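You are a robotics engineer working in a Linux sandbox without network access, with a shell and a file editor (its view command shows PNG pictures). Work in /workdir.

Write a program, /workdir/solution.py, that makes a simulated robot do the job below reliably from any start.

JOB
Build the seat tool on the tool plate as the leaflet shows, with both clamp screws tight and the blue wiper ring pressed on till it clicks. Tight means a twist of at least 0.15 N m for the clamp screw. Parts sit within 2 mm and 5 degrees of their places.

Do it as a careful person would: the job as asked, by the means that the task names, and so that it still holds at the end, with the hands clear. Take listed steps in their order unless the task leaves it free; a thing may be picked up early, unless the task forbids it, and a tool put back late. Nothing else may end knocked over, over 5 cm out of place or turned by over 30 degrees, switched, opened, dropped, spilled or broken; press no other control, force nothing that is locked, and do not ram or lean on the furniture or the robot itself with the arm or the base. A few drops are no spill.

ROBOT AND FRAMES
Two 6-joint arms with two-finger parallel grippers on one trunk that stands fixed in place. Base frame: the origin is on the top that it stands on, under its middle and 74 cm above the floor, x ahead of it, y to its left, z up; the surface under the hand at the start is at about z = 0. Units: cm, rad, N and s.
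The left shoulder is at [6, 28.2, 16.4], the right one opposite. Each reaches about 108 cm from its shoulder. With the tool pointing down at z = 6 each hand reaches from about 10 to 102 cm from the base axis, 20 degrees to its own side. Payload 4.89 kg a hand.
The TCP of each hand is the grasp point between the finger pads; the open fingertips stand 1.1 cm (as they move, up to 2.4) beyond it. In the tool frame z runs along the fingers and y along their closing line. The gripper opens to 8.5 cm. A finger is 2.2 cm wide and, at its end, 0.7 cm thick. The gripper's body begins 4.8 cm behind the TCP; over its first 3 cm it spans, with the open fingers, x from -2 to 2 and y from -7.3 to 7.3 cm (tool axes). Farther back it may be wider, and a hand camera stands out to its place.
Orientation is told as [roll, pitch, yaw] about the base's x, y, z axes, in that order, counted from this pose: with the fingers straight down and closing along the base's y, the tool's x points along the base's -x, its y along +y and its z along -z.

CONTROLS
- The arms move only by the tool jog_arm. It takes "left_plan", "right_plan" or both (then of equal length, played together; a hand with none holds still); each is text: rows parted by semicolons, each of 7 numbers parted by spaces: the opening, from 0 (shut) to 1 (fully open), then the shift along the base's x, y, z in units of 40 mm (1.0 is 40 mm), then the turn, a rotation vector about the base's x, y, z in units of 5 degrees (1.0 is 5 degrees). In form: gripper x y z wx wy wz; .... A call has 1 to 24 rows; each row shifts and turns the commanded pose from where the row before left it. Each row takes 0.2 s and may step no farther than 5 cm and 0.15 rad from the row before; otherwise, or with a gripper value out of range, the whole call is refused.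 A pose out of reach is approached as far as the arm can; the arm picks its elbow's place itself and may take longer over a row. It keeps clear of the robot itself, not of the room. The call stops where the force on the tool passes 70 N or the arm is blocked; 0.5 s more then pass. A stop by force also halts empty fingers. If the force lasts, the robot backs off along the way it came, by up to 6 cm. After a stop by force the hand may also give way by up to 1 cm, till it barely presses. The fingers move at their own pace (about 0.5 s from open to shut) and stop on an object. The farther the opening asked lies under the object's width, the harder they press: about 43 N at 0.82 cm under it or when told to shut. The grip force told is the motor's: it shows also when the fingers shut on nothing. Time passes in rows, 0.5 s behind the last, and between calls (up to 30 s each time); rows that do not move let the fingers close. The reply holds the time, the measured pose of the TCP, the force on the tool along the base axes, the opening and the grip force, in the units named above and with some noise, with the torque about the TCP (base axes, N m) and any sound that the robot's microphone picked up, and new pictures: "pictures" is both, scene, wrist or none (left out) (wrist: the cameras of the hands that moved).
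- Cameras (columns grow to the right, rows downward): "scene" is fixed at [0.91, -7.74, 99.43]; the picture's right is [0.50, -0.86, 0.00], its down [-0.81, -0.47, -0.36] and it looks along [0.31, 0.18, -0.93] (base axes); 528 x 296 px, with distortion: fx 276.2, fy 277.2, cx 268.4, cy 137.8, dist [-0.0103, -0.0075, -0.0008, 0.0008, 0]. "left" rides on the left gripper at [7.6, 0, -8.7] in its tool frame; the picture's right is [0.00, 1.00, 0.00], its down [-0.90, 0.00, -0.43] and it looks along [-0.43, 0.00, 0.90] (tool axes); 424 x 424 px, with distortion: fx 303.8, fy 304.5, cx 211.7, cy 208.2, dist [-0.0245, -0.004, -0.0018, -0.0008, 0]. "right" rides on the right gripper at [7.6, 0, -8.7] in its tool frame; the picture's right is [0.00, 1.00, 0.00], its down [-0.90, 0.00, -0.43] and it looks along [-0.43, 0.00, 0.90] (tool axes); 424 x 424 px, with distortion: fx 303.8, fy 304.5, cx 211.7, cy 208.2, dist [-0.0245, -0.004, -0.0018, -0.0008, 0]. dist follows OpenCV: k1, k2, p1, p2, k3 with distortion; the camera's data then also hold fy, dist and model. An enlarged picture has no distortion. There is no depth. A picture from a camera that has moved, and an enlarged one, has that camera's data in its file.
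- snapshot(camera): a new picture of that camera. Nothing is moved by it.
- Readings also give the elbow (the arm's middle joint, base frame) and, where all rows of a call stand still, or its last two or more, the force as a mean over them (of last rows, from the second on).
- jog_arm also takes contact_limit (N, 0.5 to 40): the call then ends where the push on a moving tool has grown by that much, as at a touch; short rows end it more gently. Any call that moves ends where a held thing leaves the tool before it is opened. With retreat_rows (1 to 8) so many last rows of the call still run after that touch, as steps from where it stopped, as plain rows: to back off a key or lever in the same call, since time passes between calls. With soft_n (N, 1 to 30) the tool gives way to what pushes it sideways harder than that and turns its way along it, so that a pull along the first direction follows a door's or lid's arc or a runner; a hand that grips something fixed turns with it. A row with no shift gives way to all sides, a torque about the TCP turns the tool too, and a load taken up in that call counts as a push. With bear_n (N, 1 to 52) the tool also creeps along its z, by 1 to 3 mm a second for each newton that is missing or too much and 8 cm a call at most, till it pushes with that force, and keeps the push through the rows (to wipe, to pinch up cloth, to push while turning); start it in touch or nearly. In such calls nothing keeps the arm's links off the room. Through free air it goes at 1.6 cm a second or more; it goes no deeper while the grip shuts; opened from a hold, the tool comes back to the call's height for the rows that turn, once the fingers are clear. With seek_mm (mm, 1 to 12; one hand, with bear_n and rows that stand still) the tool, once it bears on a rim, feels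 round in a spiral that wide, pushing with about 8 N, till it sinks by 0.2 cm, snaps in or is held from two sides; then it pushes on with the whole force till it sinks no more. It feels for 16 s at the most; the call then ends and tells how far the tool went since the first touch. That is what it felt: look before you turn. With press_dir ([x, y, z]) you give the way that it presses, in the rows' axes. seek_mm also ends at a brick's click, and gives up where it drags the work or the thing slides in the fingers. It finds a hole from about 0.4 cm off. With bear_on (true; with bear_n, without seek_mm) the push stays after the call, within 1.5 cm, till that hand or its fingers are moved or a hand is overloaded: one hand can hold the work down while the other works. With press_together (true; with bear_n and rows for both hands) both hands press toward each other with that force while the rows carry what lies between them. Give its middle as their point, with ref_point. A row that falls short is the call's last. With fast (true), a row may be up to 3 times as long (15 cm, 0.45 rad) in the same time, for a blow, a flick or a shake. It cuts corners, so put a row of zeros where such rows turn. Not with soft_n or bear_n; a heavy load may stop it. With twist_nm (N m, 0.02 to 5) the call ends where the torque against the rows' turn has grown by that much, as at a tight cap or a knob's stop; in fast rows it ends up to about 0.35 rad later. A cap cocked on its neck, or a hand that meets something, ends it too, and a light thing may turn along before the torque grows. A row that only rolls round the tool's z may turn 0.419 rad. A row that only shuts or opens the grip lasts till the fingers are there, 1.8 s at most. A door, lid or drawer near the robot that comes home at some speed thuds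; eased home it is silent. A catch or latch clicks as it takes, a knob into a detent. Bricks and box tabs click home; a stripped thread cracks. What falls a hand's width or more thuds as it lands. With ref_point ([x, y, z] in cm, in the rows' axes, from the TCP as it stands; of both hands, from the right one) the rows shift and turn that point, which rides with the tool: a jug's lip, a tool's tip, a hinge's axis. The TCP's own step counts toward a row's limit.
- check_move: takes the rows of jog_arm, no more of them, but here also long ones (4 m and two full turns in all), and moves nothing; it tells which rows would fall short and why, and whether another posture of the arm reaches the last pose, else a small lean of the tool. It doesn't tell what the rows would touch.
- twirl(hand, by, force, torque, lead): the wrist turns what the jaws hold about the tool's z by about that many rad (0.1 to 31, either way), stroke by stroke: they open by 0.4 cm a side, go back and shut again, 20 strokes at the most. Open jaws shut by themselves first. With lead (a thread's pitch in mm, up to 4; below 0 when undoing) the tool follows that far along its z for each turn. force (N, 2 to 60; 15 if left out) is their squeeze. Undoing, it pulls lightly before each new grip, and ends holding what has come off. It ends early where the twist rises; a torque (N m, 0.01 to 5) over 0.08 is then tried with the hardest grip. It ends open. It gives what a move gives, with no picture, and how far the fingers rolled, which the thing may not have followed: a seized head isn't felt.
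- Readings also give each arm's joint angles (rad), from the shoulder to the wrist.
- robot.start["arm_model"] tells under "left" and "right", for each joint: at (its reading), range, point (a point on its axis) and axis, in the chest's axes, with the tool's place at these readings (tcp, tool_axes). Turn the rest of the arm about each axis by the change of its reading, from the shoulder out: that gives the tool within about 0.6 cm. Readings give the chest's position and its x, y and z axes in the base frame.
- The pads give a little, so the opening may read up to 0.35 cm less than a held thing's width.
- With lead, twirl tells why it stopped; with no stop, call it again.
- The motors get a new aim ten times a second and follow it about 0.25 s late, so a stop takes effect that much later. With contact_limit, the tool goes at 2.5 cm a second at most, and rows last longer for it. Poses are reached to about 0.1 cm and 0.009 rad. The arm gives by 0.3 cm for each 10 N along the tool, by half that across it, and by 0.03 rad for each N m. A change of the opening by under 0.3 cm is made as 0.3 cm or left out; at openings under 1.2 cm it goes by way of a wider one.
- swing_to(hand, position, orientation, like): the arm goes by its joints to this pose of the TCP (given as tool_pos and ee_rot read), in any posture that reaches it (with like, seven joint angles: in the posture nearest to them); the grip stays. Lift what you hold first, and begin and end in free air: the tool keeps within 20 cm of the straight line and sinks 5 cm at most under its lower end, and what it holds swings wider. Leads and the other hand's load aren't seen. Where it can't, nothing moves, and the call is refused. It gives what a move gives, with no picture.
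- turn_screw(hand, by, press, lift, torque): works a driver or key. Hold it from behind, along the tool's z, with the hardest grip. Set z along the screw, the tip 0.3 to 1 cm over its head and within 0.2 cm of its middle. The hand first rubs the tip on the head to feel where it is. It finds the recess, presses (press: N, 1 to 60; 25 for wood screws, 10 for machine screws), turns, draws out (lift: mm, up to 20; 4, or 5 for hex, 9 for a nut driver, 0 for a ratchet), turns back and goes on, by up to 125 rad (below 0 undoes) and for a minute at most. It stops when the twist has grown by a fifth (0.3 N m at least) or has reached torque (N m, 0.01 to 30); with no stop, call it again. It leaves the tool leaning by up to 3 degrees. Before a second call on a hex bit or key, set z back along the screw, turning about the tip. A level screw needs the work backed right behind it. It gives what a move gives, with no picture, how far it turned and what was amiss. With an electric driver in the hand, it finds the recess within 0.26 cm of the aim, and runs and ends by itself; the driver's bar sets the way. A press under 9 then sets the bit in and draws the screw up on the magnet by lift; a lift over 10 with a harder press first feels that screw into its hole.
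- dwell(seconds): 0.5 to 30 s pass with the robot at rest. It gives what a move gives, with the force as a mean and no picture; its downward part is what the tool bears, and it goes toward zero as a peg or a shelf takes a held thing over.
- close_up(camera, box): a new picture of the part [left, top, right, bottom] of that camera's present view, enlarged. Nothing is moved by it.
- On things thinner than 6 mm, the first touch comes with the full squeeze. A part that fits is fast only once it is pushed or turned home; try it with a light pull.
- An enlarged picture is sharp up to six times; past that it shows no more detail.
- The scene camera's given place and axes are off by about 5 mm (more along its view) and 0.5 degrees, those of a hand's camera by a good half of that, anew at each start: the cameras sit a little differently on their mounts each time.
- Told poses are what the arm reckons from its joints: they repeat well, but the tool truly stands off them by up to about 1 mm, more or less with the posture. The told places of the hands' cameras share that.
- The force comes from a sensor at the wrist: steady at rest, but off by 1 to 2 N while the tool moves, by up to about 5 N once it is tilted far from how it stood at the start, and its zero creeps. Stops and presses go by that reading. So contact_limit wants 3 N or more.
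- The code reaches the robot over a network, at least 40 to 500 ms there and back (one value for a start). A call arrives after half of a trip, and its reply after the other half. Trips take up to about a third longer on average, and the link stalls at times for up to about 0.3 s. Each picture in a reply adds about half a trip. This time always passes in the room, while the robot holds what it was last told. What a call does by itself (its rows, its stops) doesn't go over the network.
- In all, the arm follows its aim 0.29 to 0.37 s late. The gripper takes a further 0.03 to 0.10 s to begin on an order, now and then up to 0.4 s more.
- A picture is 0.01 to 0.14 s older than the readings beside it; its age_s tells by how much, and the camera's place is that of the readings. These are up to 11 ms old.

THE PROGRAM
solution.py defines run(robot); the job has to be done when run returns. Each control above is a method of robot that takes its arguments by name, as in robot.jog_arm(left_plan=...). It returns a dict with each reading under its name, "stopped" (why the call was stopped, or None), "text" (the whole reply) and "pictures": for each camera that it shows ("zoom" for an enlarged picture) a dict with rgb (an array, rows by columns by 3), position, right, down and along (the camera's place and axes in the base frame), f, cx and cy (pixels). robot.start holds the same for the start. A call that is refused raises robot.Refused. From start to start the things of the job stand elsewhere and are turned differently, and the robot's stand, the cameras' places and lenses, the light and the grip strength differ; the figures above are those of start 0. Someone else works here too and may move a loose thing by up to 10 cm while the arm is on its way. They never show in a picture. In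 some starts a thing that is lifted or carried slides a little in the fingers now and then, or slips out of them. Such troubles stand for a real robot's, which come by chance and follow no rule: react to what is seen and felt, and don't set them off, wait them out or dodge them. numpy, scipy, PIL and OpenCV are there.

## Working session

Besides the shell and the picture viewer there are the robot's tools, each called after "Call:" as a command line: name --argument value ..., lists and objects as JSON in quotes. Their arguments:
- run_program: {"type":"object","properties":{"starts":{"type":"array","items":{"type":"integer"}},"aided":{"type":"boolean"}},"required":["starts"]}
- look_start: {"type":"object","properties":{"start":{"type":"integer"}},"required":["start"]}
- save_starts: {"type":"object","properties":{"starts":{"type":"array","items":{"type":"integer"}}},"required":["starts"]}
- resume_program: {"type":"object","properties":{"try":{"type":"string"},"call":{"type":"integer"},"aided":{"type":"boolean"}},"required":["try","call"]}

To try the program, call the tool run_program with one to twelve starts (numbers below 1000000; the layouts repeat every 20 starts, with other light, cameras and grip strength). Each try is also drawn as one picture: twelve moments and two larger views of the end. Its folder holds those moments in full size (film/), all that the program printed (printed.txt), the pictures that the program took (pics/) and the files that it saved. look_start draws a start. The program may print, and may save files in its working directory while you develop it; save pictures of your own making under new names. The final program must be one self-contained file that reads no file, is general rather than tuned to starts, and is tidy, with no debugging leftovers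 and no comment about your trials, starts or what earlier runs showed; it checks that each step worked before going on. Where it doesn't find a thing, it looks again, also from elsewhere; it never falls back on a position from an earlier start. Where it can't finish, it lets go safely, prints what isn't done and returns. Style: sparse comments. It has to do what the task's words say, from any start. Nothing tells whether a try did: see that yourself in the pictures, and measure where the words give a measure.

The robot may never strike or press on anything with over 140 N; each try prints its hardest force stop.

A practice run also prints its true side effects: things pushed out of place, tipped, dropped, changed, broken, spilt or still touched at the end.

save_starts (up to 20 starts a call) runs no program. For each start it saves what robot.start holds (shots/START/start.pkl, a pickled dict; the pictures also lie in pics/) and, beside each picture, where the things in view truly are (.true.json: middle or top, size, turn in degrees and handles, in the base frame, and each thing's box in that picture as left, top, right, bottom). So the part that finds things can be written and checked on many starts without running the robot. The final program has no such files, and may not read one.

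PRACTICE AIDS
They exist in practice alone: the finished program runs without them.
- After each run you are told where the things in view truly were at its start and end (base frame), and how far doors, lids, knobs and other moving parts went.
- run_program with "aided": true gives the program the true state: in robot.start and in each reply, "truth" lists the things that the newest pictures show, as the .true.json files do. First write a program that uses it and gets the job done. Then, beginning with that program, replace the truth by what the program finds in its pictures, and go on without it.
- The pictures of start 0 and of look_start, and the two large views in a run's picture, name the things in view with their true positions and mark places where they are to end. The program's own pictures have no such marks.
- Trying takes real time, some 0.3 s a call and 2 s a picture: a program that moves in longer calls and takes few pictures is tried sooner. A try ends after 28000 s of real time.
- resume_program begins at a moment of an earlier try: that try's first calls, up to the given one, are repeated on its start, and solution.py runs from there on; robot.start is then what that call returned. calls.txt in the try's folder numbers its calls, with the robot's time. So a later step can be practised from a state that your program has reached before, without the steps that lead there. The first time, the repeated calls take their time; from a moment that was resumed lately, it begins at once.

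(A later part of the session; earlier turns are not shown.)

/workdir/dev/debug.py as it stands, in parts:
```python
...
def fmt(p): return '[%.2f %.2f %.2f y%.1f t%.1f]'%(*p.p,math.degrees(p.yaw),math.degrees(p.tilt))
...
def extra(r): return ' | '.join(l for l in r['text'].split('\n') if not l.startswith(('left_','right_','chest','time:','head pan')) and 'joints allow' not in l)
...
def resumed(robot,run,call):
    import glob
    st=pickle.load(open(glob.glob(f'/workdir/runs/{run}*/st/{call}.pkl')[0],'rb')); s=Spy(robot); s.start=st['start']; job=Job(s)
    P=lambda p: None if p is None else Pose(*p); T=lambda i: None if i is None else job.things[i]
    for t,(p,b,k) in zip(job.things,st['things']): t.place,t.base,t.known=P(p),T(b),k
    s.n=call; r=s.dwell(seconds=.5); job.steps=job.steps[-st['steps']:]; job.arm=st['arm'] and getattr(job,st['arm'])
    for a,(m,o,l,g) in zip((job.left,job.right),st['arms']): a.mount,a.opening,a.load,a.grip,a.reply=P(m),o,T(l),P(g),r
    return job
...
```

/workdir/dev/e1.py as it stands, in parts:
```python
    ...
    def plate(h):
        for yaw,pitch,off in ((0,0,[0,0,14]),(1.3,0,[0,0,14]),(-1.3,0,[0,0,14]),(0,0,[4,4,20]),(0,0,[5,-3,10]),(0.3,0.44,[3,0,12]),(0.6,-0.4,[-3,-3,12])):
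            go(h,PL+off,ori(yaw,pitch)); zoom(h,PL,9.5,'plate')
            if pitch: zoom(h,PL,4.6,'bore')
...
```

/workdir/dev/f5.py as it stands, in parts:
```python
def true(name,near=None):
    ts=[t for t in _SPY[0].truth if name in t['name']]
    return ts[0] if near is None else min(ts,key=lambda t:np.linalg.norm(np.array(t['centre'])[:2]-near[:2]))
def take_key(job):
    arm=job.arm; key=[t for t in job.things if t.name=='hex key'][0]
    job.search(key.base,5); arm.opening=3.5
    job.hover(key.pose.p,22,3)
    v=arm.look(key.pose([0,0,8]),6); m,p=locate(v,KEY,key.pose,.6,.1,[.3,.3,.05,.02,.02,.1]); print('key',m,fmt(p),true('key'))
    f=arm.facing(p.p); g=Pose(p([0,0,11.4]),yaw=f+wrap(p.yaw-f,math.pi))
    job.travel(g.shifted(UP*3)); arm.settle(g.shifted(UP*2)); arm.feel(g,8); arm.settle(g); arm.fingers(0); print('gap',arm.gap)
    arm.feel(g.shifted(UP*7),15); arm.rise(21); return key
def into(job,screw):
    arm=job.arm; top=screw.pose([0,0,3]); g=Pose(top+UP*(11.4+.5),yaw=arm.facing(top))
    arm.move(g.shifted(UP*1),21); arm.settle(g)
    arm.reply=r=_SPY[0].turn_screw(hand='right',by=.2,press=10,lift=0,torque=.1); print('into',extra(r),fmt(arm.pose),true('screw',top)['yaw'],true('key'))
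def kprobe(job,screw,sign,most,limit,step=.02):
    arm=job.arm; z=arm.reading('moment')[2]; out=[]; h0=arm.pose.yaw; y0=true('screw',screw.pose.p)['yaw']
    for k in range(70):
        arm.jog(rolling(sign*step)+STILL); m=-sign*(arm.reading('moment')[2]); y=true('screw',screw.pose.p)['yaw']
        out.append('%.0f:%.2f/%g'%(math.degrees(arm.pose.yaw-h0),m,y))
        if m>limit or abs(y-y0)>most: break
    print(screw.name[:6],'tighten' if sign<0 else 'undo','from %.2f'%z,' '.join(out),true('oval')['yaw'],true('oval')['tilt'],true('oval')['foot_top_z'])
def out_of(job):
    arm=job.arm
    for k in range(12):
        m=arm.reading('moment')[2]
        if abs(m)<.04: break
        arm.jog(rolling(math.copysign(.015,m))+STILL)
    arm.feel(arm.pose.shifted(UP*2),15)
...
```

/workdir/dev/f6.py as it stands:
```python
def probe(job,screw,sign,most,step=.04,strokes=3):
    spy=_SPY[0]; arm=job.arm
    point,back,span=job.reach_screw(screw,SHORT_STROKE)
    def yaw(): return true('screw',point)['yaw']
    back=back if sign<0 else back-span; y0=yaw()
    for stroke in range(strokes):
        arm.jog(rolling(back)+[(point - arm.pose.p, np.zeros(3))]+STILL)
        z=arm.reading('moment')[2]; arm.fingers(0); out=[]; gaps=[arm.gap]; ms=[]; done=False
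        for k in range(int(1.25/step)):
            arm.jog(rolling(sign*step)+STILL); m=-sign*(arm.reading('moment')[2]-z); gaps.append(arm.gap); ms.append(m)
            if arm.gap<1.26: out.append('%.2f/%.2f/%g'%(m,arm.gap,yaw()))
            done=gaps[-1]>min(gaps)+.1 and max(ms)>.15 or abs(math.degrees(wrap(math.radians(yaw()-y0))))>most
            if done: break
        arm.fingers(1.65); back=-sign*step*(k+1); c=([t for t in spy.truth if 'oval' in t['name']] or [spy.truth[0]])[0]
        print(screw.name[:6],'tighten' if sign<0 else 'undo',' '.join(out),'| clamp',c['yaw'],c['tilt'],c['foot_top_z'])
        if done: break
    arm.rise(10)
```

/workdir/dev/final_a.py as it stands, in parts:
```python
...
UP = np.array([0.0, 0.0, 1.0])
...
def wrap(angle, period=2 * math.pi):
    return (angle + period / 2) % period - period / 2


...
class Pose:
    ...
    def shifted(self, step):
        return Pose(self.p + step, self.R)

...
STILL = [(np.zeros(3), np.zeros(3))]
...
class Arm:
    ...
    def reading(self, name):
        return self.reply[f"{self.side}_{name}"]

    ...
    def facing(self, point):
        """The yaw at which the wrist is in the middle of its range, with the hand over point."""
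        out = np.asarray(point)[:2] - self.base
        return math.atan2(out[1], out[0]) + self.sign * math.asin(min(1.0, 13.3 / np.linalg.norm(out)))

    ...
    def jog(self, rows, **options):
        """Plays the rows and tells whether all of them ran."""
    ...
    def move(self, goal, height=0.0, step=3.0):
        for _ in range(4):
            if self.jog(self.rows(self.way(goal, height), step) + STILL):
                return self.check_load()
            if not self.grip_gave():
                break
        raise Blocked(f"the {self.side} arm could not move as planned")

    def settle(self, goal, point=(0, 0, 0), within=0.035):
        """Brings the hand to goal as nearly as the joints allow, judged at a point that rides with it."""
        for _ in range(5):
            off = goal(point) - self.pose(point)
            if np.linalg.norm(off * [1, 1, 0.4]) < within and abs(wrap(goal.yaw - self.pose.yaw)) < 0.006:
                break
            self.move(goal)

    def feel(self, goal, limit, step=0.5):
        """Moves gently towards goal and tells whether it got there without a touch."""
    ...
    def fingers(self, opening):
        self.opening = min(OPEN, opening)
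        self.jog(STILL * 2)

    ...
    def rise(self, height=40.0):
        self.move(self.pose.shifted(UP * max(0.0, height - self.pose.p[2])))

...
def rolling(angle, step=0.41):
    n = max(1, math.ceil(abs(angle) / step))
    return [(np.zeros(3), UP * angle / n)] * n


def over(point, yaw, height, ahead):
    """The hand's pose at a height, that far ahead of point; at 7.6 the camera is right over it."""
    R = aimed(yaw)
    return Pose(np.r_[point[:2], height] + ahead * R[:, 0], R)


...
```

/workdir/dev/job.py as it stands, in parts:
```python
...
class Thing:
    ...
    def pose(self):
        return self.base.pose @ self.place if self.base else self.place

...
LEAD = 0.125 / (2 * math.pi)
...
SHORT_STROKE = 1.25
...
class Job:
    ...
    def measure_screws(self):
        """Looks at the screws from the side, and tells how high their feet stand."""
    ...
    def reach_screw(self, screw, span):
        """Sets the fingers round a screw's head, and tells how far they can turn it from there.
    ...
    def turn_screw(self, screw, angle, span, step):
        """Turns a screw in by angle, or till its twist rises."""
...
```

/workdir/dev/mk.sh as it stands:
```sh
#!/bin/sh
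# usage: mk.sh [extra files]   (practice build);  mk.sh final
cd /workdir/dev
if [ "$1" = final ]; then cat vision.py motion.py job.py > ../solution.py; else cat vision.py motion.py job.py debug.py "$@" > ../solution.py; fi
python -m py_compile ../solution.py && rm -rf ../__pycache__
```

```bash
cd /workdir; for d in 035_start18 044_start18 035_start15 035_start16; do echo == $d; grep "T#.*clamp screw" runs/$d/log.txt; done; for d in runs/026_*; do echo == $d; grep "T#.*clamp screw" $d/log.txt | awk '{printf "%s | ", $0} END{print ""}' | sed 's/ *T#[0-9]* clamp screw//g; s/ tilt 0//g; s/\.00//g' | cut -c1-500; done
```

```text
== 035_start18
        T#13 clamp screw [20.2 25.8  2. ] turn -90.00 tilt 0
        T#29 clamp screw [23.8 25.8  2. ] turn -90.00 tilt 0
        T#105 clamp screw [23.8 25.9  4.6] turn -90.00 tilt 1
        T#105 clamp screw [20.2 25.8  2. ] turn -90.00 tilt 0
        T#108 clamp screw [37.9 12.   8.4] turn -81.00 tilt 1
        T#112 clamp screw [32.7  8.8  8.4] turn -81.00 tilt 0
        T#113 clamp screw [32.6  8.8  7.2] turn -81.00 tilt 1
        T#115 clamp screw [32.7  8.8  6.1] turn -81.00 tilt 1
        T#120 clamp screw [32.6  8.8  4.2] turn -80.00 tilt 0
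        T#129 clamp screw [20.2 25.8  2. ] turn -90.00 tilt 0
        T#136 clamp screw [20.2 25.8  4.5] turn -90.00 tilt 1
        T#139 clamp screw [31.2  8.   8.5] turn -150.00 tilt 1
        T#141 clamp screw [32.6  8.8  4.2] turn -80.00 tilt 0
        T#144 clamp screw [26.1  4.8  9.1] turn -150.00 tilt 1
        T#145 clamp screw [26.1  4.7  7.1] turn -150.00 tilt 1
        T#147 clamp screw [26.   4.8  6.1] turn -150.00 tilt 1
        T#151 clamp screw [26.   4.7  4.2] turn -150.00 tilt 0
        T#160 clamp screw [32.6  8.8  4.2] turn -80.00 tilt 0
        T#212 clamp screw [26.   4.7  3.8] turn -153.00 tilt 0
        T#224 clamp screw [32.6  8.8  3.7] turn -121.00 tilt 0
== 044_start18
        T#64 clamp screw [23.8 25.8  2. ] turn -90.00 tilt 0
        T#68 clamp screw [20.2 25.8  2. ] turn -90.00 tilt 0
        T#76 clamp screw [23.8 25.8  4.5] turn -90.00 tilt 1
        T#79 clamp screw [37.8 12.   8.3] turn -82.00 tilt 1
        T#79 clamp screw [20.2 25.8  2. ] turn -90.00 tilt 0
        T#83 clamp screw [32.6  8.8  8.4] turn -81.00 tilt 1
        T#84 clamp screw [32.8  8.8  7.1] turn -81.00 tilt 1
        T#86 clamp screw [32.7  8.9  6.2] turn -81.00 tilt 0
        T#91 clamp screw [32.7  8.8  4.3] turn -81.00 tilt 0
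        T#100 clamp screw [20.2 25.8  2. ] turn -90.00 tilt 0
        T#107 clamp screw [20.2 25.8  4.5] turn -90.00 tilt 1
        T#110 clamp screw [31.3  7.9  8.5] turn -150.00 tilt 0
        T#112 clamp screw [32.7  8.8  4.2] turn -84.00 tilt 0
        T#115 clamp screw [26.1  4.7  9.1] turn -150.00 tilt 1
        T#116 clamp screw [26.2  4.8  7.1] turn -150.00 tilt 0
        T#118 clamp screw [26.1  4.8  6.1] turn -150.00 tilt 1
        T#123 clamp screw [26.1  4.7  4.2] turn -150.00 tilt 0
        T#131 clamp screw [32.7  8.8  4.2] turn -84.00 tilt 0
        T#152 clamp screw [32.7  8.8  3.8] turn 177.00 tilt 0
        T#152 clamp screw [26.1  4.7  4.2] turn -150.00 tilt 0
== 035_start15
        T#13 clamp screw [18.8 15.8  2. ] turn -90.00 tilt 0
        T#13 clamp screw [15.2 15.8  2. ] turn -90.00 tilt 0
        T#99 clamp screw [18.8 15.8  4.6] turn -90.00 tilt 2
        T#102 clamp screw [21.8  1.8  8.6] turn 36.00 tilt 2
        T#102 clamp screw [15.2 15.8  2. ] turn -90.00 tilt 0
        T#107 clamp screw [27.  -1.5  9.2] turn 36.00 tilt 1
        T#108 clamp screw [27.1 -1.4  7.2] turn 36.00 tilt 1
        T#110 clamp screw [27.1 -1.4  6.3] turn 36.00 tilt 1
        T#111 clamp screw [27.  -1.4  4.2] turn 37.00 tilt 0
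        T#120 clamp screw [15.2 15.8  2. ] turn -90.00 tilt 0
        T#132 clamp screw [15.3 15.6  4.6] turn -90.00 tilt 0
        T#135 clamp screw [15.4  5.8  8.3] turn -33.00 tilt 0
        T#139 clamp screw [20.4  2.7  8.4] turn -33.00 tilt 1
        T#140 clamp screw [20.4  2.7  7.1] turn -33.00 tilt 1
        T#142 clamp screw [20.4  2.7  6.1] turn -33.00 tilt 1
        T#143 clamp screw [20.3  2.7  4.2] turn -33.00 tilt 0
        T#152 clamp screw [27.  -1.4  4.2] turn 38.00 tilt 0
        T#212 clamp screw [20.4  2.6  3.8] turn -116.00 tilt 0
        T#223 clamp screw [27.  -1.4  3.6] turn 53.00 tilt 0
== 035_start16
        T#13 clamp screw [23.7 24.7  2. ] turn -109.00 tilt 0
        T#13 clamp screw [20.3 25.8  2. ] turn -109.00 tilt 0
        T#110 clamp screw [23.6 24.7  4.5] turn -109.00 tilt 2
        T#113 clamp screw [26.3  6.1  8.5] turn -115.00 tilt 2
        T#118 clamp screw [30.1  1.6  9.2] turn -115.00 tilt 1
        T#119 clamp screw [30.   1.6  7.1] turn -115.00 tilt 1
        T#121 clamp screw [30.1  1.6  6. ] turn -115.00 tilt 1
        T#125 clamp screw [30.1  1.5  4.2] turn -120.00 tilt 0
        T#134 clamp screw [20.2 25.8  2. ] turn -109.00 tilt 0
        T#145 clamp screw [20.2 25.8  4.5] turn -109.00 tilt 1
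        T#148 clamp screw [21.1 11.9  8.3] turn -58.00 tilt 1
        T#152 clamp screw [25.   7.4  8.3] turn -59.00 tilt 1
        T#153 clamp screw [25.1  7.3  7.2] turn -59.00 tilt 1
        T#155 clamp screw [25.   7.4  6.1] turn -58.00 tilt 2
        T#158 clamp screw [25.   7.4  4.2] turn -64.00 tilt 0
        T#166 clamp screw [30.1  1.5  4.2] turn -120.00 tilt 0
        T#213 clamp screw [25.   7.4  3.8] turn -177.00 tilt 0
        T#224 clamp screw [30.1  1.5  3.6] turn -126.00 tilt 0
== runs/026_start17
 [28.  16.6  2. ] turn -110 | [24.6 17.8  2. ] turn -110 | [27.9 16.6  4.5] turn -111 tilt 3 | [41.1 -2.2  8.4] turn 117 tilt 3 | [24.6 17.8  2. ] turn -110 | [35.2 -3.4  7.2] turn 117 tilt 3 | [35.1 -3.2  6.2] turn 117 tilt 3 | [24.6 17.8  2. ] turn -110 | [35.2 -3.3  4.2] turn 115 | [24.6 17.8  4.4] turn -110 tilt 1 | [33.5 -3.6  8.3] turn -178 tilt 1 | [35.2 -3.3  4.2] turn 115 | [27.6 -4.8  7.1] turn -179 tilt 1 | [27.7 -4.8  6.1] turn -179 tilt 1 | [35.2 -3.3  4.2] turn 115 | [27.6 -4.8  4.
== runs/026_start18
 [23.8 25.8  2. ] turn -90 | [20.2 25.8  2. ] turn -90 | [23.8 25.7  4.4] turn -90 tilt 2 | [37.8 12.   8.4] turn -81 tilt 1 | [20.2 25.8  2. ] turn -90 | [32.5  8.8  7.2] turn -81 tilt 1 | [32.6  8.8  6.2] turn -81 tilt 1 | [32.7  8.8  4.2] turn -78 | [20.2 25.8  2. ] turn -90 | [20.2 25.7  4.5] turn -90 tilt 1 | [31.1  7.9  8.4] turn -138 tilt 1 | [32.7  8.8  4.2] turn -78 | [26.1  4.7  7.1] turn -138 tilt 1 | [26.1  4.8  6.1] turn -138 tilt 1 | [26.   4.7  4.2] turn -138 | [32.7  8.8  4.2] tu
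== runs/026_start19
 [28.8 25.8  2. ] turn -90 | [25.2 25.8  2. ] turn -90 | [28.8 25.8  4.4] turn -91 tilt 1 | [41.3  7.6  8.3] turn -143 | [25.2 25.8  2. ] turn -90 | [35.6  9.4  7.2] turn -143 tilt 1 | [35.6  9.4  6.2] turn -143 tilt 1 | [25.2 25.8  2. ] turn -90 | [35.6  9.4  4.2] turn -143 | [25.2 25.8  4.4] turn -90 tilt 2 | [34.   9.9  8.3] turn 173 tilt 2 | [35.6  9.4  4.2] turn -143 | [28.3 11.9  7.1] turn 173 tilt 2 | [28.2 11.8  6.1] turn 173 tilt 1 | [35.6  9.4  4.2] turn -143 | [28.2 11.7  4.2] turn 17
== runs/026_start20
 [23.3 20.6  2. ] turn -89 | [19.7 20.5  2. ] turn -89 | [23.3 20.5  4.4] turn -89 tilt 1 | [25.4 12.4  8.2] turn -59 tilt 1 | [19.7 20.5  2. ] turn -89 | [22.8  6.8  7.2] turn -59 | [22.7  6.8  6.1] turn -59 tilt 2 | [22.7  6.9  4.2] turn -59 | [19.7 20.5  2. ] turn -89 | [19.6 20.5  4.5] turn -90 tilt 2 | [22.1  5.3  8.3] turn -105 tilt 1 | [22.7  6.9  4.2] turn -60 | [19.4 -0.2  7.1] turn -105 tilt 1 | [19.4 -0.1  6.2] turn -105 tilt 1 | [19.4 -0.2  4.2] turn -105 | [22.7  6.9  4.2] turn -60 
== runs/026_start21
 [23.5 22.6  2. ] turn -87 | [19.9 22.4  2. ] turn -87 | [23.4 22.6  4.4] turn -86 tilt 2 | [15.5  8.5  8.4] turn 48 tilt 2 | [19.9 22.4  2. ] turn -87 | [21.3  7.5  7.1] turn 49 | [21.2  7.5  6.1] turn 49 | [19.9 22.4  2. ] turn -87 | [21.3  7.4  4.2] turn 48 | [20.  22.4  4.4] turn -87 | [ 7.7 10.1  8.4] turn 2 | [21.3  7.4  4.2] turn 48 | [13.7  9.   7.1] turn 2 | [13.6  9.   6.1] turn 2 | [21.3  7.4  4.2] turn 48 | [13.7  8.9  4.2] turn 3 | [21.3  7.4  3.8] turn -39 | [13.7  8.9  3.8] turn -
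== runs/026_start22
 [28.7 10.8  2. ] turn -88 | [25.1 10.7  2. ] turn -88 | [28.7 10.8  4.5] turn -88 tilt 1 | [39.4 -5.4  8.3] turn -120 tilt 2 | [25.1 10.7  2. ] turn -88 | [33.5 -4.4  7.1] turn -121 tilt 1 | [33.5 -4.3  6.1] turn -121 | [25.1 10.7  2. ] turn -88 | [33.5 -4.4  4.2] turn -120 | [25.1 10.7  4.6] turn -89 tilt 1 | [31.9 -4.   8.3] turn -179 tilt 1 | [33.5 -4.4  4.2] turn -120 | [25.8 -3.   7.1] turn -179 tilt 1 | [25.8 -3.1  6.1] turn -179 | [33.5 -4.4  4.2] turn -120 | [25.8 -3.   4.2] turn -179 |
== runs/026_start26
 [28.4 24.5  2. ] turn -83 | [24.8 24.   2. ] turn -83 | [28.5 24.6  4.4] turn -83 tilt 1 | [25.3  4.3  8.4] turn 30 tilt 1 | [24.8 24.   2. ] turn -83 | [30.4  1.   7.1] turn 30 tilt 1 | [30.4  1.   6.2] turn 30 tilt 1 | [30.4  1.   4.2] turn 29 | [24.8 24.   2. ] turn -83 | [24.8 23.9  4.5] turn -82 tilt 1 | [18.9  8.6  8.3] turn -16 | [24.   5.3  7.2] turn -16 | [24.   5.2  6.2] turn -16 | [23.9  5.3  4.2] turn -15 | [30.5  1.   4.2] turn 29 | [23.9  5.3  3.8] turn -119 | [30.5  1.   3.6] tur
== runs/026_start30
 [23.3 16.1  2. ] turn -88 | [19.8 16.   2. ] turn -88 | [23.4 16.   4.4] turn -88 tilt 1 | [33.3  6.9  8.3] turn -78 tilt 1 | [19.8 16.   2. ] turn -88 | [29.   2.8  7.2] turn -78 tilt 1 | [28.9  2.7  6.2] turn -78 | [29.   2.8  4.2] turn -78 | [19.8 16.   2. ] turn -88 | [19.8 16.   4.5] turn -88 tilt 1 | [27.8  1.6  8.4] turn -119 tilt 1 | [29.   2.8  4.2] turn -78 | [23.4 -2.7  7.2] turn -120 | [23.5 -2.7  6.1] turn -120 tilt 1 | [23.4 -2.6  4.2] turn -119 | [29.   2.8  4.2] turn -78 | [23.5
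== runs/026_start31
 [28.5 27.   2. ] turn -120 | [25.3 28.8  2. ] turn -120 | [28.6 26.9  4.5] turn -120 tilt 1 | [35.7  2.6  8.3] turn 107 tilt 1 | [29.9  3.5  7.1] turn 107 tilt 1 | [29.9  3.5  6.1] turn 107 | [29.9  3.5  4.2] turn 107 | [25.3 28.8  2. ] turn -120 | [25.3 28.7  4.6] turn -120 tilt 1 | [28.2  3.6  8.2] turn 153 tilt 1 | [29.9  3.5  4.2] turn 107 | [22.1  4.4  7.2] turn 152 tilt 1 | [22.1  4.4  6.2] turn 153 tilt 1 | [22.1  4.4  4.2] turn 153 | [29.9  3.4  4.2] turn 107 | [22.1  4.4  3.8] turn 102
== runs/026_start32
 [28.8 11.1  2. ] turn -86 | [25.2 10.8  2. ] turn -86 | [28.7 11.1  4.5] turn -86 | [30.   3.6  8.3] turn -43 | [25.2 10.8  2. ] turn -86 | [28.7 -2.4  7.2] turn -43 tilt 1 | [28.7 -2.3  6.1] turn -43 tilt 1 | [25.2 10.8  2. ] turn -86 | [28.7 -2.3  4.2] turn -43 | [25.2 10.8  4.5] turn -85 tilt 1 | [28.3 -3.9  8.4] turn -88 tilt 1 | [28.7 -2.3  4.2] turn -42 | [ 27.  -10.    7.2] turn -88 tilt 2 | [27.  -9.9  6.1] turn -88 tilt 1 | [28.7 -2.3  4.2] turn -42 | [27.  -9.9  4.2] turn -88 | [28.7 
== runs/026_start34
 [28.8  5.8  2. ] turn -90 | [25.2  5.8  2. ] turn -90 | [28.9  5.8  4.6] turn -90 tilt 1 | [ 43.8 -11.    8.4] turn -128 tilt 1 | [25.2  5.8  2. ] turn -90 | [ 37.7 -10.7   7.2] turn -127 tilt 1 | [ 37.7 -10.7   6.1] turn -127 | [ 37.8 -10.7   4.2] turn -128 | [25.2  5.8  2. ] turn -90 | [25.2  5.8  4.5] turn -90 | [ 36.  -10.6   8.3] turn -173 tilt 1 | [ 37.8 -10.7   4.2] turn -128 | [ 29.9 -10.3   7.1] turn -173 tilt 1 | [ 30.  -10.3   6.2] turn -173 tilt 1 | [ 30.  -10.3   4.2] turn -172 | [
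== runs/026_start35
 [18.8 15.8  2. ] turn -90 | [15.2 15.8  2. ] turn -90 | [18.8 15.7  4.4] turn -90 | [22.   1.8  8.3] turn 24 | [15.2 15.8  2. ] turn -90 | [27.1 -1.4  7.1] turn 24 tilt 1 | [26.9 -1.4  6.1] turn 23 | [27.  -1.4  4.2] turn 23 | [15.2 15.8  2. ] turn -90 | [15.2 15.8  4.5] turn -90 tilt 1 | [15.4  5.9  8.3] turn -22 | [20.4  2.7  7.1] turn -22 | [20.4  2.7  6.2] turn -22 | [20.4  2.7  4.2] turn -22 | [27.  -1.4  4.2] turn 23 | [20.4  2.7  3.8] turn -109 | [27.  -1.4  3.7] turn -163 | 
```

```bash
cd /workdir; grep -n "turn_screw\|torque grew" runs/044_start18/log.txt | cut -c1-200
python - <<'EOF'
s=open('/workdir/dev/f5.py').read()
a=s.index('def into'); b=s.index('def kprobe')
s=s[:a]+'''def into(job,screw):
    arm=job.arm; top=screw.pose([0,0,3])
    for k in range(4):
        g=Pose(top+UP*(11.4+.5),yaw=arm.facing(top)+.8*k)
        arm.move(g.shifted(UP*1),21*(k==0)); arm.settle(g)
        arm.reply=r=_SPY[0].turn_screw(hand='right',by=.2,press=10,lift=0,torque=.05); print('into',extra(r),fmt(arm.pose),true('screw',top)['yaw'],true('key'))
        if 'no recess' not in r['text']: return
        arm.feel(arm.pose.shifted(UP*1),15)
'''+s[b:]
s=s.replace("out.append('%.0f:%.2f/%g'%(math.degrees(arm.pose.yaw-h0),m,y))","abs(m)>.025 and out.append('%.0f:%.2f/%g'%(math.degrees(arm.pose.yaw-h0),m,y))")
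s=s.replace(",true('oval')['yaw'],true('oval')['tilt'],true('oval')['foot_top_z'])",")")
open('/workdir/dev/f5.py','w').write(s)
EOF
```

```text
69:#134 t163 turn_screw first clamp screw 20.67 5.40 0.41
76:#161 t217 turn_screw first clamp screw 15.00 1.25 0.10
77:      #205 t311 twist_nm=0.22 [32.72, 8.82, 7.05] F [-0.2, 0.5, 0.2] Mz -0.04 gap 1.16 30.9 stopped in row 10 (right hand): the torque grew by the amount asked 
```

```bash
cd /workdir; cat > dev/f4.py <<'EOF'
def run(robot):
    job=resumed(robot,'044_start18',161); spy=_SPY[0]; a,b=job.screws
    job.turn_screw(a,10*1.25,1.25,.1); print(job.measure_screws(),true('screw',a.pose.p))
    probe(job,a,-1,200,strokes=4)
    take_key(job); job.arm.move(over(job.plate.pose.p,job.arm.facing(job.plate.pose.p),22,6),21); spy.snapshot(camera='right')
    into(job,a); kprobe(job,a,1,20,1.0); kprobe(job,a,-1,60,.5);  kprobe(job,a,1,20,1.0); kprobe(job,a,-1,60,.12); kprobe(job,a,1,20,1.0); out_of(job)
EOF
dev/mk.sh f3.py f5.py f6.py f4.py
```

```text
(no output)
```

Call:
resume_program --try "044_start18" --call 161 --aided true

```text
start 18: the program ran to its end; ended at 594 s after 264 calls; force stops 0; side effects: tool key is still touched; picture: runs/045_start18/film.png
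truly, at the start (base frame, cm): tool plate middle [29.3, 6.8, 1.4], turned 32.0 degrees; bronze guide bush middle [28.6, 25.8, 3.0], turned -90.0 degrees; oval clamp middle [21.6, 33.8, 1.8], turned -90.0 degrees; seat mandrel middle [28.5, -9.1, 4.4], turned -91.0 degrees; brass setting ring middle [21.6, -17.0, 1.6], turned -91.0 degrees; blue wiper ring middle [21.7, -9.0, 1.0], turned -91.0 degrees; seat tool leaflet middle [54.0, 1.7, 13.3], turned -82.0 degrees; yellow hex key middle [29.0, 35.4, 6.2], turned -90.0 degrees; mandrel tray middle [25.0, -13.0, 1.0], turned -91.0 degrees
truly, at the end (base frame, cm): tool plate middle [29.4, 6.8, 1.4], turned 32.0 degrees; bronze guide bush middle [29.4, 6.8, 3.3], turned -48.0 degrees; oval clamp middle [21.6, 33.8, 1.8], turned -90.0 degrees; seat mandrel middle [28.5, -9.1, 4.4], turned -91.0 degrees; brass setting ring middle [21.6, -17.0, 1.6], turned -91.0 degrees; clamp screw middle [32.7, 8.8, 3.6], turned -94.0 degrees; clamp screw middle [26.1, 4.7, 4.2], turned -150.0 degrees; blue wiper ring middle [21.7, -9.0, 1.0], turned -91.0 degrees; yellow hex key middle [32.7, 8.9, 12.5], turned -88.0 degrees; seat tool leaflet middle [54.0, 1.7, 13.3], turned -82.0 degrees; mandrel tray middle [25.0, -13.0, 1.0], turned -91.0 degrees; bush tray middle [25.0, 31.0, 2.4], turned -90.0 degrees
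[2.1801609  2.71013331] {'name': 'clamp screw', 'centre': [32.7, 8.8, 3.6], 'size': [1.3, 1.3, 3.0], 'yaw': -94.0, 'tilt': 0, 'foot_top_z': [2.1, 5.1]}
first  tighten 0.03/1.16/-84 0.02/1.16/-87 0.02/1.16/-89 0.02/1.16/-91 0.02/1.16/-93 0.02/1.16/-96 0.03/1.16/-98 0.01/1.16/-100 0.01/1.16/-103 0.01/1.16/-105 0.01/1.16/-107 0.02/1.16/-110 0.03/1.16/-112 0.11/1.16/-114 0.16/1.16/-116 0.12/1.16/-117 0.12/1.16/-119 0.26/1.16/-120 0.14/1.20/-121 0.25/1.20/-122 0.25/1.20/-122 0.22/1.24/-122 0.19/1.24/-122 | clamp -90.0 0 [1.3, 2.3]
key 0.7265645786464611 [29.14 35.20 0.47 y-90.1 t1.1] {'name': 'yellow hex key', 'centre': [29.0, 35.4, 6.2], 'size': [8.4, 1.6, 11.4], 'yaw': -90.0, 'tilt': 0, 'foot_top_z': [0.5, 11.9]}
gap 1.59
into turned: 0.0 | stopped: the twist has grown [32.78 8.85 16.03 y47.2 t0.2] -128.0 {'name': 'yellow hex key', 'centre': [32.7, 8.8, 10.3], 'size': [8.4, 1.6, 11.4], 'yaw': -132.0, 'tilt': 0, 'foot_top_z': [4.6, 16.0]}
first  undo from 0.01 13:0.03/-128 14:0.19/-128 15:0.42/-127 16:0.37/-126 18:0.36/-125 19:0.28/-124 20:0.30/-122 21:0.27/-121 22:0.24/-120 24:0.20/-118 25:0.17/-117 26:0.14/-116 27:0.12/-115 28:0.08/-114 29:0.05/-113
first  tighten from -0.01 -21:0.03/-112 -22:0.05/-113 -23:0.08/-114 -24:0.11/-115 -25:0.13/-116 -26:0.16/-117 -28:0.19/-118 -29:0.21/-119 -30:0.22/-120 -31:0.25/-121 -32:0.30/-122 -33:0.31/-123 -34:0.35/-124 -35:0.35/-125 -37:0.38/-126 -38:0.41/-127 -39:0.41/-129 -40:0.48/-129 -41:0.51/-131
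first  undo from 0.51 1:-0.11/-131 18:0.06/-131 19:0.31/-130 21:0.48/-130 22:0.47/-129 23:0.42/-127 24:0.39/-126 25:0.37/-125 26:0.35/-124 28:0.29/-122 29:0.27/-121 30:0.24/-120 31:0.21/-119 32:0.18/-117 34:0.14/-116 35:0.11/-115 36:0.08/-114 37:0.04/-112
first  tighten from -0.01 -17:0.03/-112 -19:0.05/-113 -20:0.08/-114 -21:0.10/-115 -22:0.14/-116
first  undo from 0.14 17:0.10/-116 19:0.11/-115 20:0.08/-113 21:0.04/-112 28:0.03/-104 30:0.03/-102
```

```bash
cd /workdir; cat runs/045_start18/printed.txt | cut -c1-900; grep heard runs/045_start18/log.txt
```

```text
[2.1801609  2.71013331] {'name': 'clamp screw', 'centre': [32.7, 8.8, 3.6], 'size': [1.3, 1.3, 3.0], 'yaw': -94.0, 'tilt': 0, 'foot_top_z': [2.1, 5.1]}
first  tighten 0.03/1.16/-84 0.02/1.16/-87 0.02/1.16/-89 0.02/1.16/-91 0.02/1.16/-93 0.02/1.16/-96 0.03/1.16/-98 0.01/1.16/-100 0.01/1.16/-103 0.01/1.16/-105 0.01/1.16/-107 0.02/1.16/-110 0.03/1.16/-112 0.11/1.16/-114 0.16/1.16/-116 0.12/1.16/-117 0.12/1.16/-119 0.26/1.16/-120 0.14/1.20/-121 0.25/1.20/-122 0.25/1.20/-122 0.22/1.24/-122 0.19/1.24/-122 | clamp -90.0 0 [1.3, 2.3]
key 0.7265645786464611 [29.14 35.20 0.47 y-90.1 t1.1] {'name': 'yellow hex key', 'centre': [29.0, 35.4, 6.2], 'size': [8.4, 1.6, 11.4], 'yaw': -90.0, 'tilt': 0, 'foot_top_z': [0.5, 11.9]}
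gap 1.59
into turned: 0.0 | stopped: the twist has grown [32.78 8.85 16.03 y47.2 t0.2] -128.0 {'name': 'yellow hex key', 'centre': [32.7, 8.8, 10.3], 'size': [8.4, 1.6, 11.4], 'yaw': -132.0, 'tilt': 0, 'foot_top_z': [4.6, 16.0]}
first  undo from 0.01 13:0.03/-128 14:0.19/-128 15:0.42/-127 16:0.37/-126 18:0.36/-125 19:0.28/-124 20:0.30/-122 21:0.27/-121 22:0.24/-120 24:0.20/-118 25:0.17/-117 26:0.14/-116 27:0.12/-115 28:0.08/-114 29:0.05/-113
first  tighten from -0.01 -21:0.03/-112 -22:0.05/-113 -23:0.08/-114 -24:0.11/-115 -25:0.13/-116 -26:0.16/-117 -28:0.19/-118 -29:0.21/-119 -30:0.22/-120 -31:0.25/-121 -32:0.30/-122 -33:0.31/-123 -34:0.35/-124 -35:0.35/-125 -37:0.38/-126 -38:0.41/-127 -39:0.41/-129 -40:0.48/-129 -41:0.51/-131
first  undo from 0.51 1:-0.11/-131 18:0.06/-131 19:0.31/-130 21:0.48/-130 22:0.47/-129 23:0.42/-127 24:0.39/-126 25:0.37/-125 26:0.35/-124 28:0.29/-122 29:0.27/-121 30:0.24/-120 31:0.21/-119 32:0.18/-117 34:0.14/-116 35:0.11/-115 36:0.08/-114 37:0.04/-112
first  tighten from -0.01 -17:0.03/-112 -19:0.05/-113 -20:0.08/-114 -21:0.10/-115 -22:0.14/-116
first  undo from 0.14 17:0.10/-116 19:0.11/-115 20:0.08/-113 21:0.04/-112 28:0.03/-104 30:0.03/-102
```

```bash
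cd /workdir
cat > dev/f4.py <<'EOF'
def run(robot):
    job=resumed(robot,'038_start18',363); spy=_SPY[0]; a,b=job.screws
    take_key(job); job.arm.move(over(job.plate.pose.p,job.arm.facing(job.plate.pose.p),22,6),21); spy.snapshot(camera='right')
    into(job,a); kprobe(job,a,-1,60,2.5); print(job.arm.gap,true('oval'),true('plate')); kprobe(job,a,1,20,2.5);  kprobe(job,a,-1,60,2.5); out_of(job)
    into(job,b); kprobe(job,b,-1,60,2.5); print(job.arm.gap,true('oval'),true('plate')); kprobe(job,b,1,20,2.5);  kprobe(job,b,-1,60,2.5); out_of(job)
EOF
sed -i 's/for k in range(12):/for k in range(40):/' dev/f5.py
dev/mk.sh f3.py f5.py f6.py f4.py
```

```text
(no output)
```

Call:
resume_program --try "038_start18" --call 363 --aided true

```text
start 18: the program ran to its end; ended at 1413 s after 494 calls; force stops 0; side effects: tool key is still touched; picture: runs/046_start18/film.png
truly, at the start (base frame, cm): tool plate middle [29.3, 6.8, 1.4], turned 32.0 degrees; bronze guide bush middle [28.6, 25.8, 3.0], turned -90.0 degrees; oval clamp middle [21.6, 33.8, 1.8], turned -90.0 degrees; seat mandrel middle [28.5, -9.1, 4.4], turned -91.0 degrees; brass setting ring middle [21.6, -17.0, 1.6], turned -91.0 degrees; blue wiper ring middle [21.7, -9.0, 1.0], turned -91.0 degrees; seat tool leaflet middle [54.0, 1.7, 13.3], turned -82.0 degrees; yellow hex key middle [29.0, 35.4, 6.2], turned -90.0 degrees; mandrel tray middle [25.0, -13.0, 1.0], turned -91.0 degrees
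truly, at the end (base frame, cm): tool plate middle [29.6, 11.1, 1.4], turned -33.0 degrees; bronze guide bush middle [29.7, 11.1, 3.3], turned -115.0 degrees; oval clamp middle [29.7, 11.1, 3.8], turned 145.0 degrees; seat mandrel middle [28.5, -9.1, 4.4], turned -91.0 degrees; pilot pin middle [28.4, -17.1, 3.6], turned -91.0 degrees; brass setting ring middle [21.6, -17.0, 1.6], turned -91.0 degrees; clamp screw middle [26.4, 13.3, 3.6], turned 69.0 degrees; blue wiper ring middle [21.7, -9.0, 1.0], turned -91.0 degrees; yellow hex key middle [25.8, 4.6, 8.7], turned -148.0 degrees; mandrel tray middle [25.0, -13.0, 1.0], turned -91.0 degrees; seat tool leaflet middle [54.0, 1.7, 13.3], turned -82.0 degrees; bush tray middle [25.0, 31.0, 2.4], turned -90.0 degrees
0.57/-129 17:-0.57/-129 18:-0.56/-129 19:-0.56/-129 21:-0.54/-129 22:-0.55/-129 23:-0.55/-129 24:-0.51/-129 25:-0.50/-129 26:-0.36/-129 27:-0.15/-129 28:-0.03/-129 44:0.05/-129 45:0.20/-129 46:0.21/-128 48:0.19/-127 49:0.18/-125 50:0.14/-124 51:0.13/-123 52:0.09/-122 53:0.13/-120 55:0.13/-119 56:0.09/-118 57:0.15/-117 58:0.11/-116 59:0.07/-114 60:0.07/-113 62:0.07/-112 63:0.05/-111 64:0.07/-110 65:0.05/-109 66:0.08/-108
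first  tighten from -0.08 -16:0.04/-107 -17:0.08/-107 -18:0.05/-109 -19:0.06/-110 -20:0.08/-111 -21:0.09/-112 -23:0.10/-113 -24:0.13/-114 -25:0.15/-115 -26:0.20/-116 -27:0.19/-118 -29:0.17/-119 -29:0.15/-120 -31:0.17/-121 -32:0.17/-122 -33:0.21/-123 -34:0.20/-124 -35:0.22/-126 -36:0.20/-127 -38:0.27/-128 -39:0.28/-129 -40:0.51/-129 -41:0.74/-129 -42:0.84/-129 -43:0.87/-129 -45:0.85/-129 -46:0.93/-129 -47:0.98/-129 -48:0.97/-129 -49:0.98/-129 -50:0.94/-129 -51:0.98/-129 -52:1.06/-129 -54:1.03/-129 -55:1.09/-129 -56:1.10/-129 -57:1.12/-129 -58:1.15/-129 -59:1.17/-130 -60:1.18/-130 -61:1.16/-130 -63:1.19/-131 -64:1.16/-132 -65:1.31/-133 -67:0.97/-134 -68:1.20/-135 -69:1.19/-135 -69:1.27/-136 -71:1.17/-137 -72:1.02/-139 -73:1.25/-139 -74:1.20/-141 -76:1.22/-142 -76:1.15/-143 -78:1.28/-143 -79:1.22/-145 -80:1.22/-146
into turned: 0.0 | stopped: the bit has found no recess [25.85 4.74 11.33 y58.9 t0.8] -145.0 {'name': 'yellow hex key', 'centre': [25.8, 4.8, 5.7], 'size': [8.4, 1.6, 11.4], 'yaw': -121.0, 'tilt': 1, 'foot_top_z': [-0.1, 11.5]}
into turned: 0.0 | stopped: the bit has found no recess [26.14 4.87 11.32 y40.9 t0.5] -145.0 {'name': 'yellow hex key', 'centre': [26.1, 5.0, 5.7], 'size': [8.4, 1.6, 11.4], 'yaw': -139.0, 'tilt': 1, 'foot_top_z': [-0.1, 11.5]}
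into turned: 0.0 | stopped: the bit has found no recess [25.94 4.89 11.33 y73.1 t0.3] -145.0 {'name': 'yellow hex key', 'centre': [25.9, 5.0, 5.7], 'size': [8.4, 1.6, 11.4], 'yaw': -107.0, 'tilt': 1, 'foot_top_z': [-0.1, 11.5]}
into turned: 0.0 | stopped: the bit has found no recess [25.69 4.56 11.30 y112.9 t0.3] -145.0 {'name': 'yellow hex key', 'centre': [25.7, 4.7, 5.7], 'size': [8.4, 1.6, 11.4], 'yaw': -67.0, 'tilt': 2, 'foot_top_z': [-0.1, 11.5]}
second tighten from 0.00 
1.59 {'name': 'oval clamp', 'centre': [29.7, 11.1, 3.8], 'size': [10.1, 5.7, 1.0], 'yaw': 145.0, 'tilt': 0, 'foot_top_z': [3.3, 4.3]} {'name': 'tool plate', 'centre': [29.6, 11.1, 1.4], 'size': [16.0, 10.4, 2.8], 'yaw': -33.0, 'tilt': 0, 'foot_top_z': [0.0, 2.8]}
second undo from 0.00 
second tighten from -0.01
```

```bash
cd /workdir; cat runs/046_start18/printed.txt | cut -c1-1000; grep heard runs/046_start18/log.txt
```

```text
key 0.7253967536156117 [29.13 35.23 0.46 y-90.1 t1.0] {'name': 'yellow hex key', 'centre': [29.0, 35.4, 6.2], 'size': [8.4, 1.6, 11.4], 'yaw': -90.0, 'tilt': 0, 'foot_top_z': [0.5, 11.9]}
gap 1.59
into turned: 0.035 | stopped: the twist has grown [32.89 8.88 15.98 y-27.6 t2.2] -81.0 {'name': 'yellow hex key', 'centre': [32.8, 8.9, 10.3], 'size': [8.4, 1.6, 11.4], 'yaw': 153.0, 'tilt': 1, 'foot_top_z': [4.5, 16.1]}
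first  tighten from 0.02 -1:0.09/-81 -1:0.40/-81 -2:0.60/-81 -3:0.73/-81 -4:0.86/-81 -5:0.85/-81 -6:0.88/-81 -7:0.88/-81 -8:0.90/-81 -9:0.92/-81 -10:0.96/-81 -12:0.91/-81 -13:1.01/-81 -14:1.00/-81 -15:1.02/-81 -16:1.08/-81 -17:1.09/-81 -19:1.13/-81 -19:1.13/-81 -21:1.09/-81 -22:1.12/-82 -23:1.11/-82 -24:1.11/-83 -25:1.15/-84 -26:1.11/-84 -27:1.16/-85 -28:1.26/-85 -30:1.11/-86 -31:1.26/-87 -32:1.15/-87 -33:1.19/-88 -34:1.22/-89 -35:1.22/-90 -37:1.20/-91 -38:1.25/-91 -39:1.20/-93 -40:1.25/-94 -41:1.26/-95 -42:1.20/-96 -44:0.99/-97 -44:1.30/-98 -46:1.24/-99 -47:1.39/-100 -48:1.29/-101 -49:1.24/-102 -50:1.23/-103 -52:1.34/-104 -53:1.30/-105 -54:1.27/-106 -55:1.28/-107 -56:1.18/-108 -57:1.23/-109 -58:1.17/-110 -60:1.25/-112 -61:1.30/-113 -62:1.23/-114 -63:1.30/-115 -64:1.19/-116 -65:1.32/-117 -66:1.28/-118 -68:1.26/-119 -69:1.31/-120 -70:1.29/-121 -71:1.25/-122 -72:1.13/-124 -73:1.21/-125 -75:1.29/-126 -76:1.30/-127 -77:1.34/-128 -78:1.11/-129
2.84 {'name': 'oval clamp', 'centre': [29.2, 10.2, 3.8], 'size': [10.1, 5.7, 1.0], 'yaw': 162.0, 'tilt': 0, 'foot_top_z': [3.3, 4.3]} {'name': 'tool plate', 'centre': [29.1, 10.2, 1.4], 'size': [16.0, 10.4, 2.8], 'yaw': -17.0, 'tilt': 0, 'foot_top_z': [0.0, 2.8]}
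first  undo from 1.11 0:-0.96/-129 1:-0.78/-129 2:-0.75/-129 3:-0.72/-129 4:-0.92/-129 4:-0.80/-129 6:-0.87/-129 7:-0.79/-129 8:-0.67/-129 9:-0.75/-129 10:-0.63/-129 11:-0.67/-129 12:-0.59/-129 14:-0.61/-129 15:-0.59/-129 16:-0.57/-129 17:-0.57/-129 18:-0.56/-129 19:-0.56/-129 21:-0.54/-129 22:-0.55/-129 23:-0.55/-129 24:-0.51/-129 25:-0.50/-129 26:-0.36/-129 27:-0.15/-129 28:-0.03/-129 44:0.05/-129 45:0.20/-129 46:0.21/-128 48:0.19/-127 49:0.18/-125 50:0.14/-124 51:0.13/-123 52:0.09/-122 53:0.13/-120 55:0.13/-119 56:0.09/-118 57:0.15/-117 58:0.11/-116 59:0.07/-114 60:0.07/-113 62:0.07/-112 63:0.05/-111 64:0.07/-110 65:0.05/-109 66:0.08/-108
first  tighten from -0.08 -16:0.04/-107 -17:0.08/-107 -18:0.05/-109 -19:0.06/-110 -20:0.08/-111 -21:0.09/-112 -23:0.10/-113 -24:0.13/-114 -25:0.15/-115 -26:0.20/-116 -27:0.19/-118 -29:0.17/-119 -29:0.15/-120 -31:0.17/-121 -32:0.17/-122 -33:0.21/-123 -34:0.20/-124 -35:0.22/-126 -36:0.20/-127 -38:0.27/-128 -39:0.28/-129 -40:0.51/-129 -41:0.74/-129 -42:0.84/-129 -43:0.87/-129 -45:0.85/-129 -46:0.93/-129 -47:0.98/-129 -48:0.97/-129 -49:0.98/-129 -50:0.94/-129 -51:0.98/-129 -52:1.06/-129 -54:1.03/-129 -55:1.09/-129 -56:1.10/-129 -57:1.12/-129 -58:1.15/-129 -59:1.17/-130 -60:1.18/-130 -61:1.16/-130 -63:1.19/-131 -64:1.16/-132 -65:1.31/-133 -67:0.97/-134 -68:1.20/-135 -69:1.19/-135 -69:1.27/-136 -71:1.17/-137 -72:1.02/-139 -73:1.25/-139 -74:1.20/-141 -76:1.22/-142 -76:1.15/-143 -78:1.28/-143 -79:1.22/-145 -80:1.22/-146
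into turned: 0.0 | stopped: the bit has found no recess [25.85 4.74 11.33 y58.9 t0.8] -145.0 {'name': 'yellow hex key', 'centre': [25.8, 4.8, 5.7], 'size': [8.4, 1.6, 11.4], 'yaw': -121.0, 'tilt': 1, 'foot_top_z': [-0.1, 11.5]}
into turned: 0.0 | stopped: the bit has found no recess [26.14 4.87 11.32 y40.9 t0.5] -145.0 {'name': 'yellow hex key', 'centre': [26.1, 5.0, 5.7], 'size': [8.4, 1.6, 11.4], 'yaw': -139.0, 'tilt': 1, 'foot_top_z': [-0.1, 11.5]}
into turned: 0.0 | stopped: the bit has found no recess [25.94 4.89 11.33 y73.1 t0.3] -145.0 {'name': 'yellow hex key', 'centre': [25.9, 5.0, 5.7], 'size': [8.4, 1.6, 11.4], 'yaw': -107.0, 'tilt': 1, 'foot_top_z': [-0.1, 11.5]}
into turned: 0.0 | stopped: the bit has found no recess [25.69 4.56 11.30 y112.9 t0.3] -145.0 {'name': 'yellow hex key', 'centre': [25.7, 4.7, 5.7], 'size': [8.4, 1.6, 11.4], 'yaw': -67.0, 'tilt': 2, 'foot_top_z': [-0.1, 11.5]}
second tighten from 0.00 
1.59 {'name': 'oval clamp', 'centre': [29.7, 11.1, 3.8], 'size': [10.1, 5.7, 1.0], 'yaw': 145.0, 'tilt': 0, 'foot_top_z': [3.3, 4.3]} {'name': 'tool plate', 'centre': [29.6, 11.1, 1.4], 'size': [16.0, 10.4, 2.8], 'yaw': -33.0, 'tilt': 0, 'foot_top_z': [0.0, 2.8]}
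second undo from 0.00 
second tighten from -0.01 
```

```bash
cd /workdir
cat runs/035_start15/printed.txt runs/035_start16/printed.txt | cut -c1-300; cat start0/pics/000_scene.json | head -c 1500; ls start0 start0/pics shots 2>/dev/null | head -40
```

```text
first clamp screw tighten 0.08/0 0.11/-1 0.09/-1 0.07/-1 0.10/-1 0.09/-1 0.07/-1 0.06/-1 0.06/-1 0.05/-1 0.04/-1 0.03/-1 0.03/-1 0.02/-1
first clamp screw undo -0.03/0 -0.03/0 -0.04/0 -0.02/0 -0.01/0 0.01/0 0.01/0 0.01/0 0.03/0 0.04/0 0.05/0 0.06/0 0.06/0 0.09/0
second clamp screw tighten 0.05/0 0.10/0 0.12/0 0.15/-1 0.18/-1 0.19/-1 0.19/-2 0.23/-2
second clamp screw undo -0.09/0 -0.10/1 -0.10/2 -0.12/3 -0.15/4 -0.15/5 -0.12/7 -0.11/8 -0.09/9 -0.11/10 -0.08/12 -0.08/13 -0.07/14 -0.07/15
first clamp screw tighten 0.09/0 0.12/0 0.18/-1 0.20/-1 0.21/-2 0.17/-3 0.19/-4 0.20/-5 0.27/-5
first clamp screw undo -0.18/2 -0.13/3 -0.17/4 -0.13/6 -0.09/7 -0.11/9 -0.09/10 -0.06/11 -0.08/12 -0.09/14 -0.07/15 -0.06/16 -0.07/18 -0.06/19
second clamp screw tighten -0.08/1 -0.09/2 -0.05/2 -0.01/2 0.04/2 0.12/2 0.11/2 0.12/1 0.23/1
second clamp screw undo -0.09/1 -0.10/2 -0.09/4 -0.11/5 -0.12/7 -0.12/8 -0.12/10 -0.11/12 -0.11/14 -0.10/15 -0.08/16 -0.07/18 -0.04/19 -0.07/21
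{"position": [0.91, -7.74, 99.43], "right": [0.5034, -0.864, 0.0], "down": [-0.8068, -0.4701, -0.3579], "along": [0.3092, 0.1801, -0.9338], "f": 276.2, "cx": 268.4, "cy": 137.8, "fy": 277.2, "dist": [-0.0103, -0.0075, -0.0008, 0.0008, 0], "model": "radial", "age_s": 0.033}shots:
0
1
10
11
12
13
14
15
16
17
18
19
2
3
4
5
6
7
8
9

start0:
pics

start0/pics:
000_left.json
000_left.png
000_right.json
000_right.png
000_scene.json
000_scene.png
```

View /workdir/start0/pics/000_scene.png

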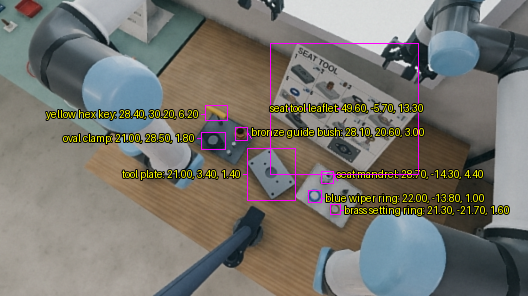

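```bash
cd /workdir; cat >> dev/f6.py <<'EOF'
def trace(job,screw,strokes=12,step=.1,sign=-1,most=1e9):
    """fingers; prints flips of the true foot height and the twist against the summed true angle"""
    arm=job.arm; point,back,span=job.reach_screw(screw,SHORT_STROKE); t=true('screw',point); y,foot,total=t['yaw'],t['foot_top_z'][0],0; out=['start %g foot %g'%(y,foot)]
    back=back if sign<0 else back-span
    for stroke in range(strokes):
        arm.jog(rolling(back)+[(point - arm.pose.p, np.zeros(3))]+STILL); z=arm.reading('moment')[2]; arm.fingers(0); t0=total; ms=[]
        for k in range(int(1.25/step)):
            arm.jog(rolling(sign*step)+STILL); m=-sign*(arm.reading('moment')[2]-z); t=true('screw',point); d=math.degrees(wrap(math.radians(t['yaw']-y))); total+=d; y=t['yaw']
            if t['foot_top_z'][0]!=foot: foot=t['foot_top_z'][0]; out.append('<FOOT %g at %.0f>'%(foot,total))
            if abs(d)>.5 and m>.06: out.append('%.0f:%.2f'%(total,m))
            if abs(total)>most: break
        arm.fingers(1.65); back=-sign*step*(k+1); point[2]-=LEAD*math.radians(t0-total)
        if abs(total-t0)<3 or abs(total)>most: break
    c=[t for t in _SPY[0].truth if 'oval' in t['name']]
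    print(screw.name[:6],' '.join(out),'END %.0f yaw %g'%(total,y),[(t['yaw'],t['tilt'],t['foot_top_z']) for t in c]); arm.rise(10)
EOF
cat > dev/f4.py <<'EOF'
def run(robot):
    job=resumed(robot,'044_start18',161); spy=_SPY[0]; a,b=job.screws; h=job.measure_screws()
    trace(job,a,14); job.turn_screw(b,(2.76-2.22)/LEAD,5.4,.41); job.measure_screws(); trace(job,b,14)
EOF
dev/mk.sh f3.py f5.py f6.py f4.py
```

```text
(no output)
```

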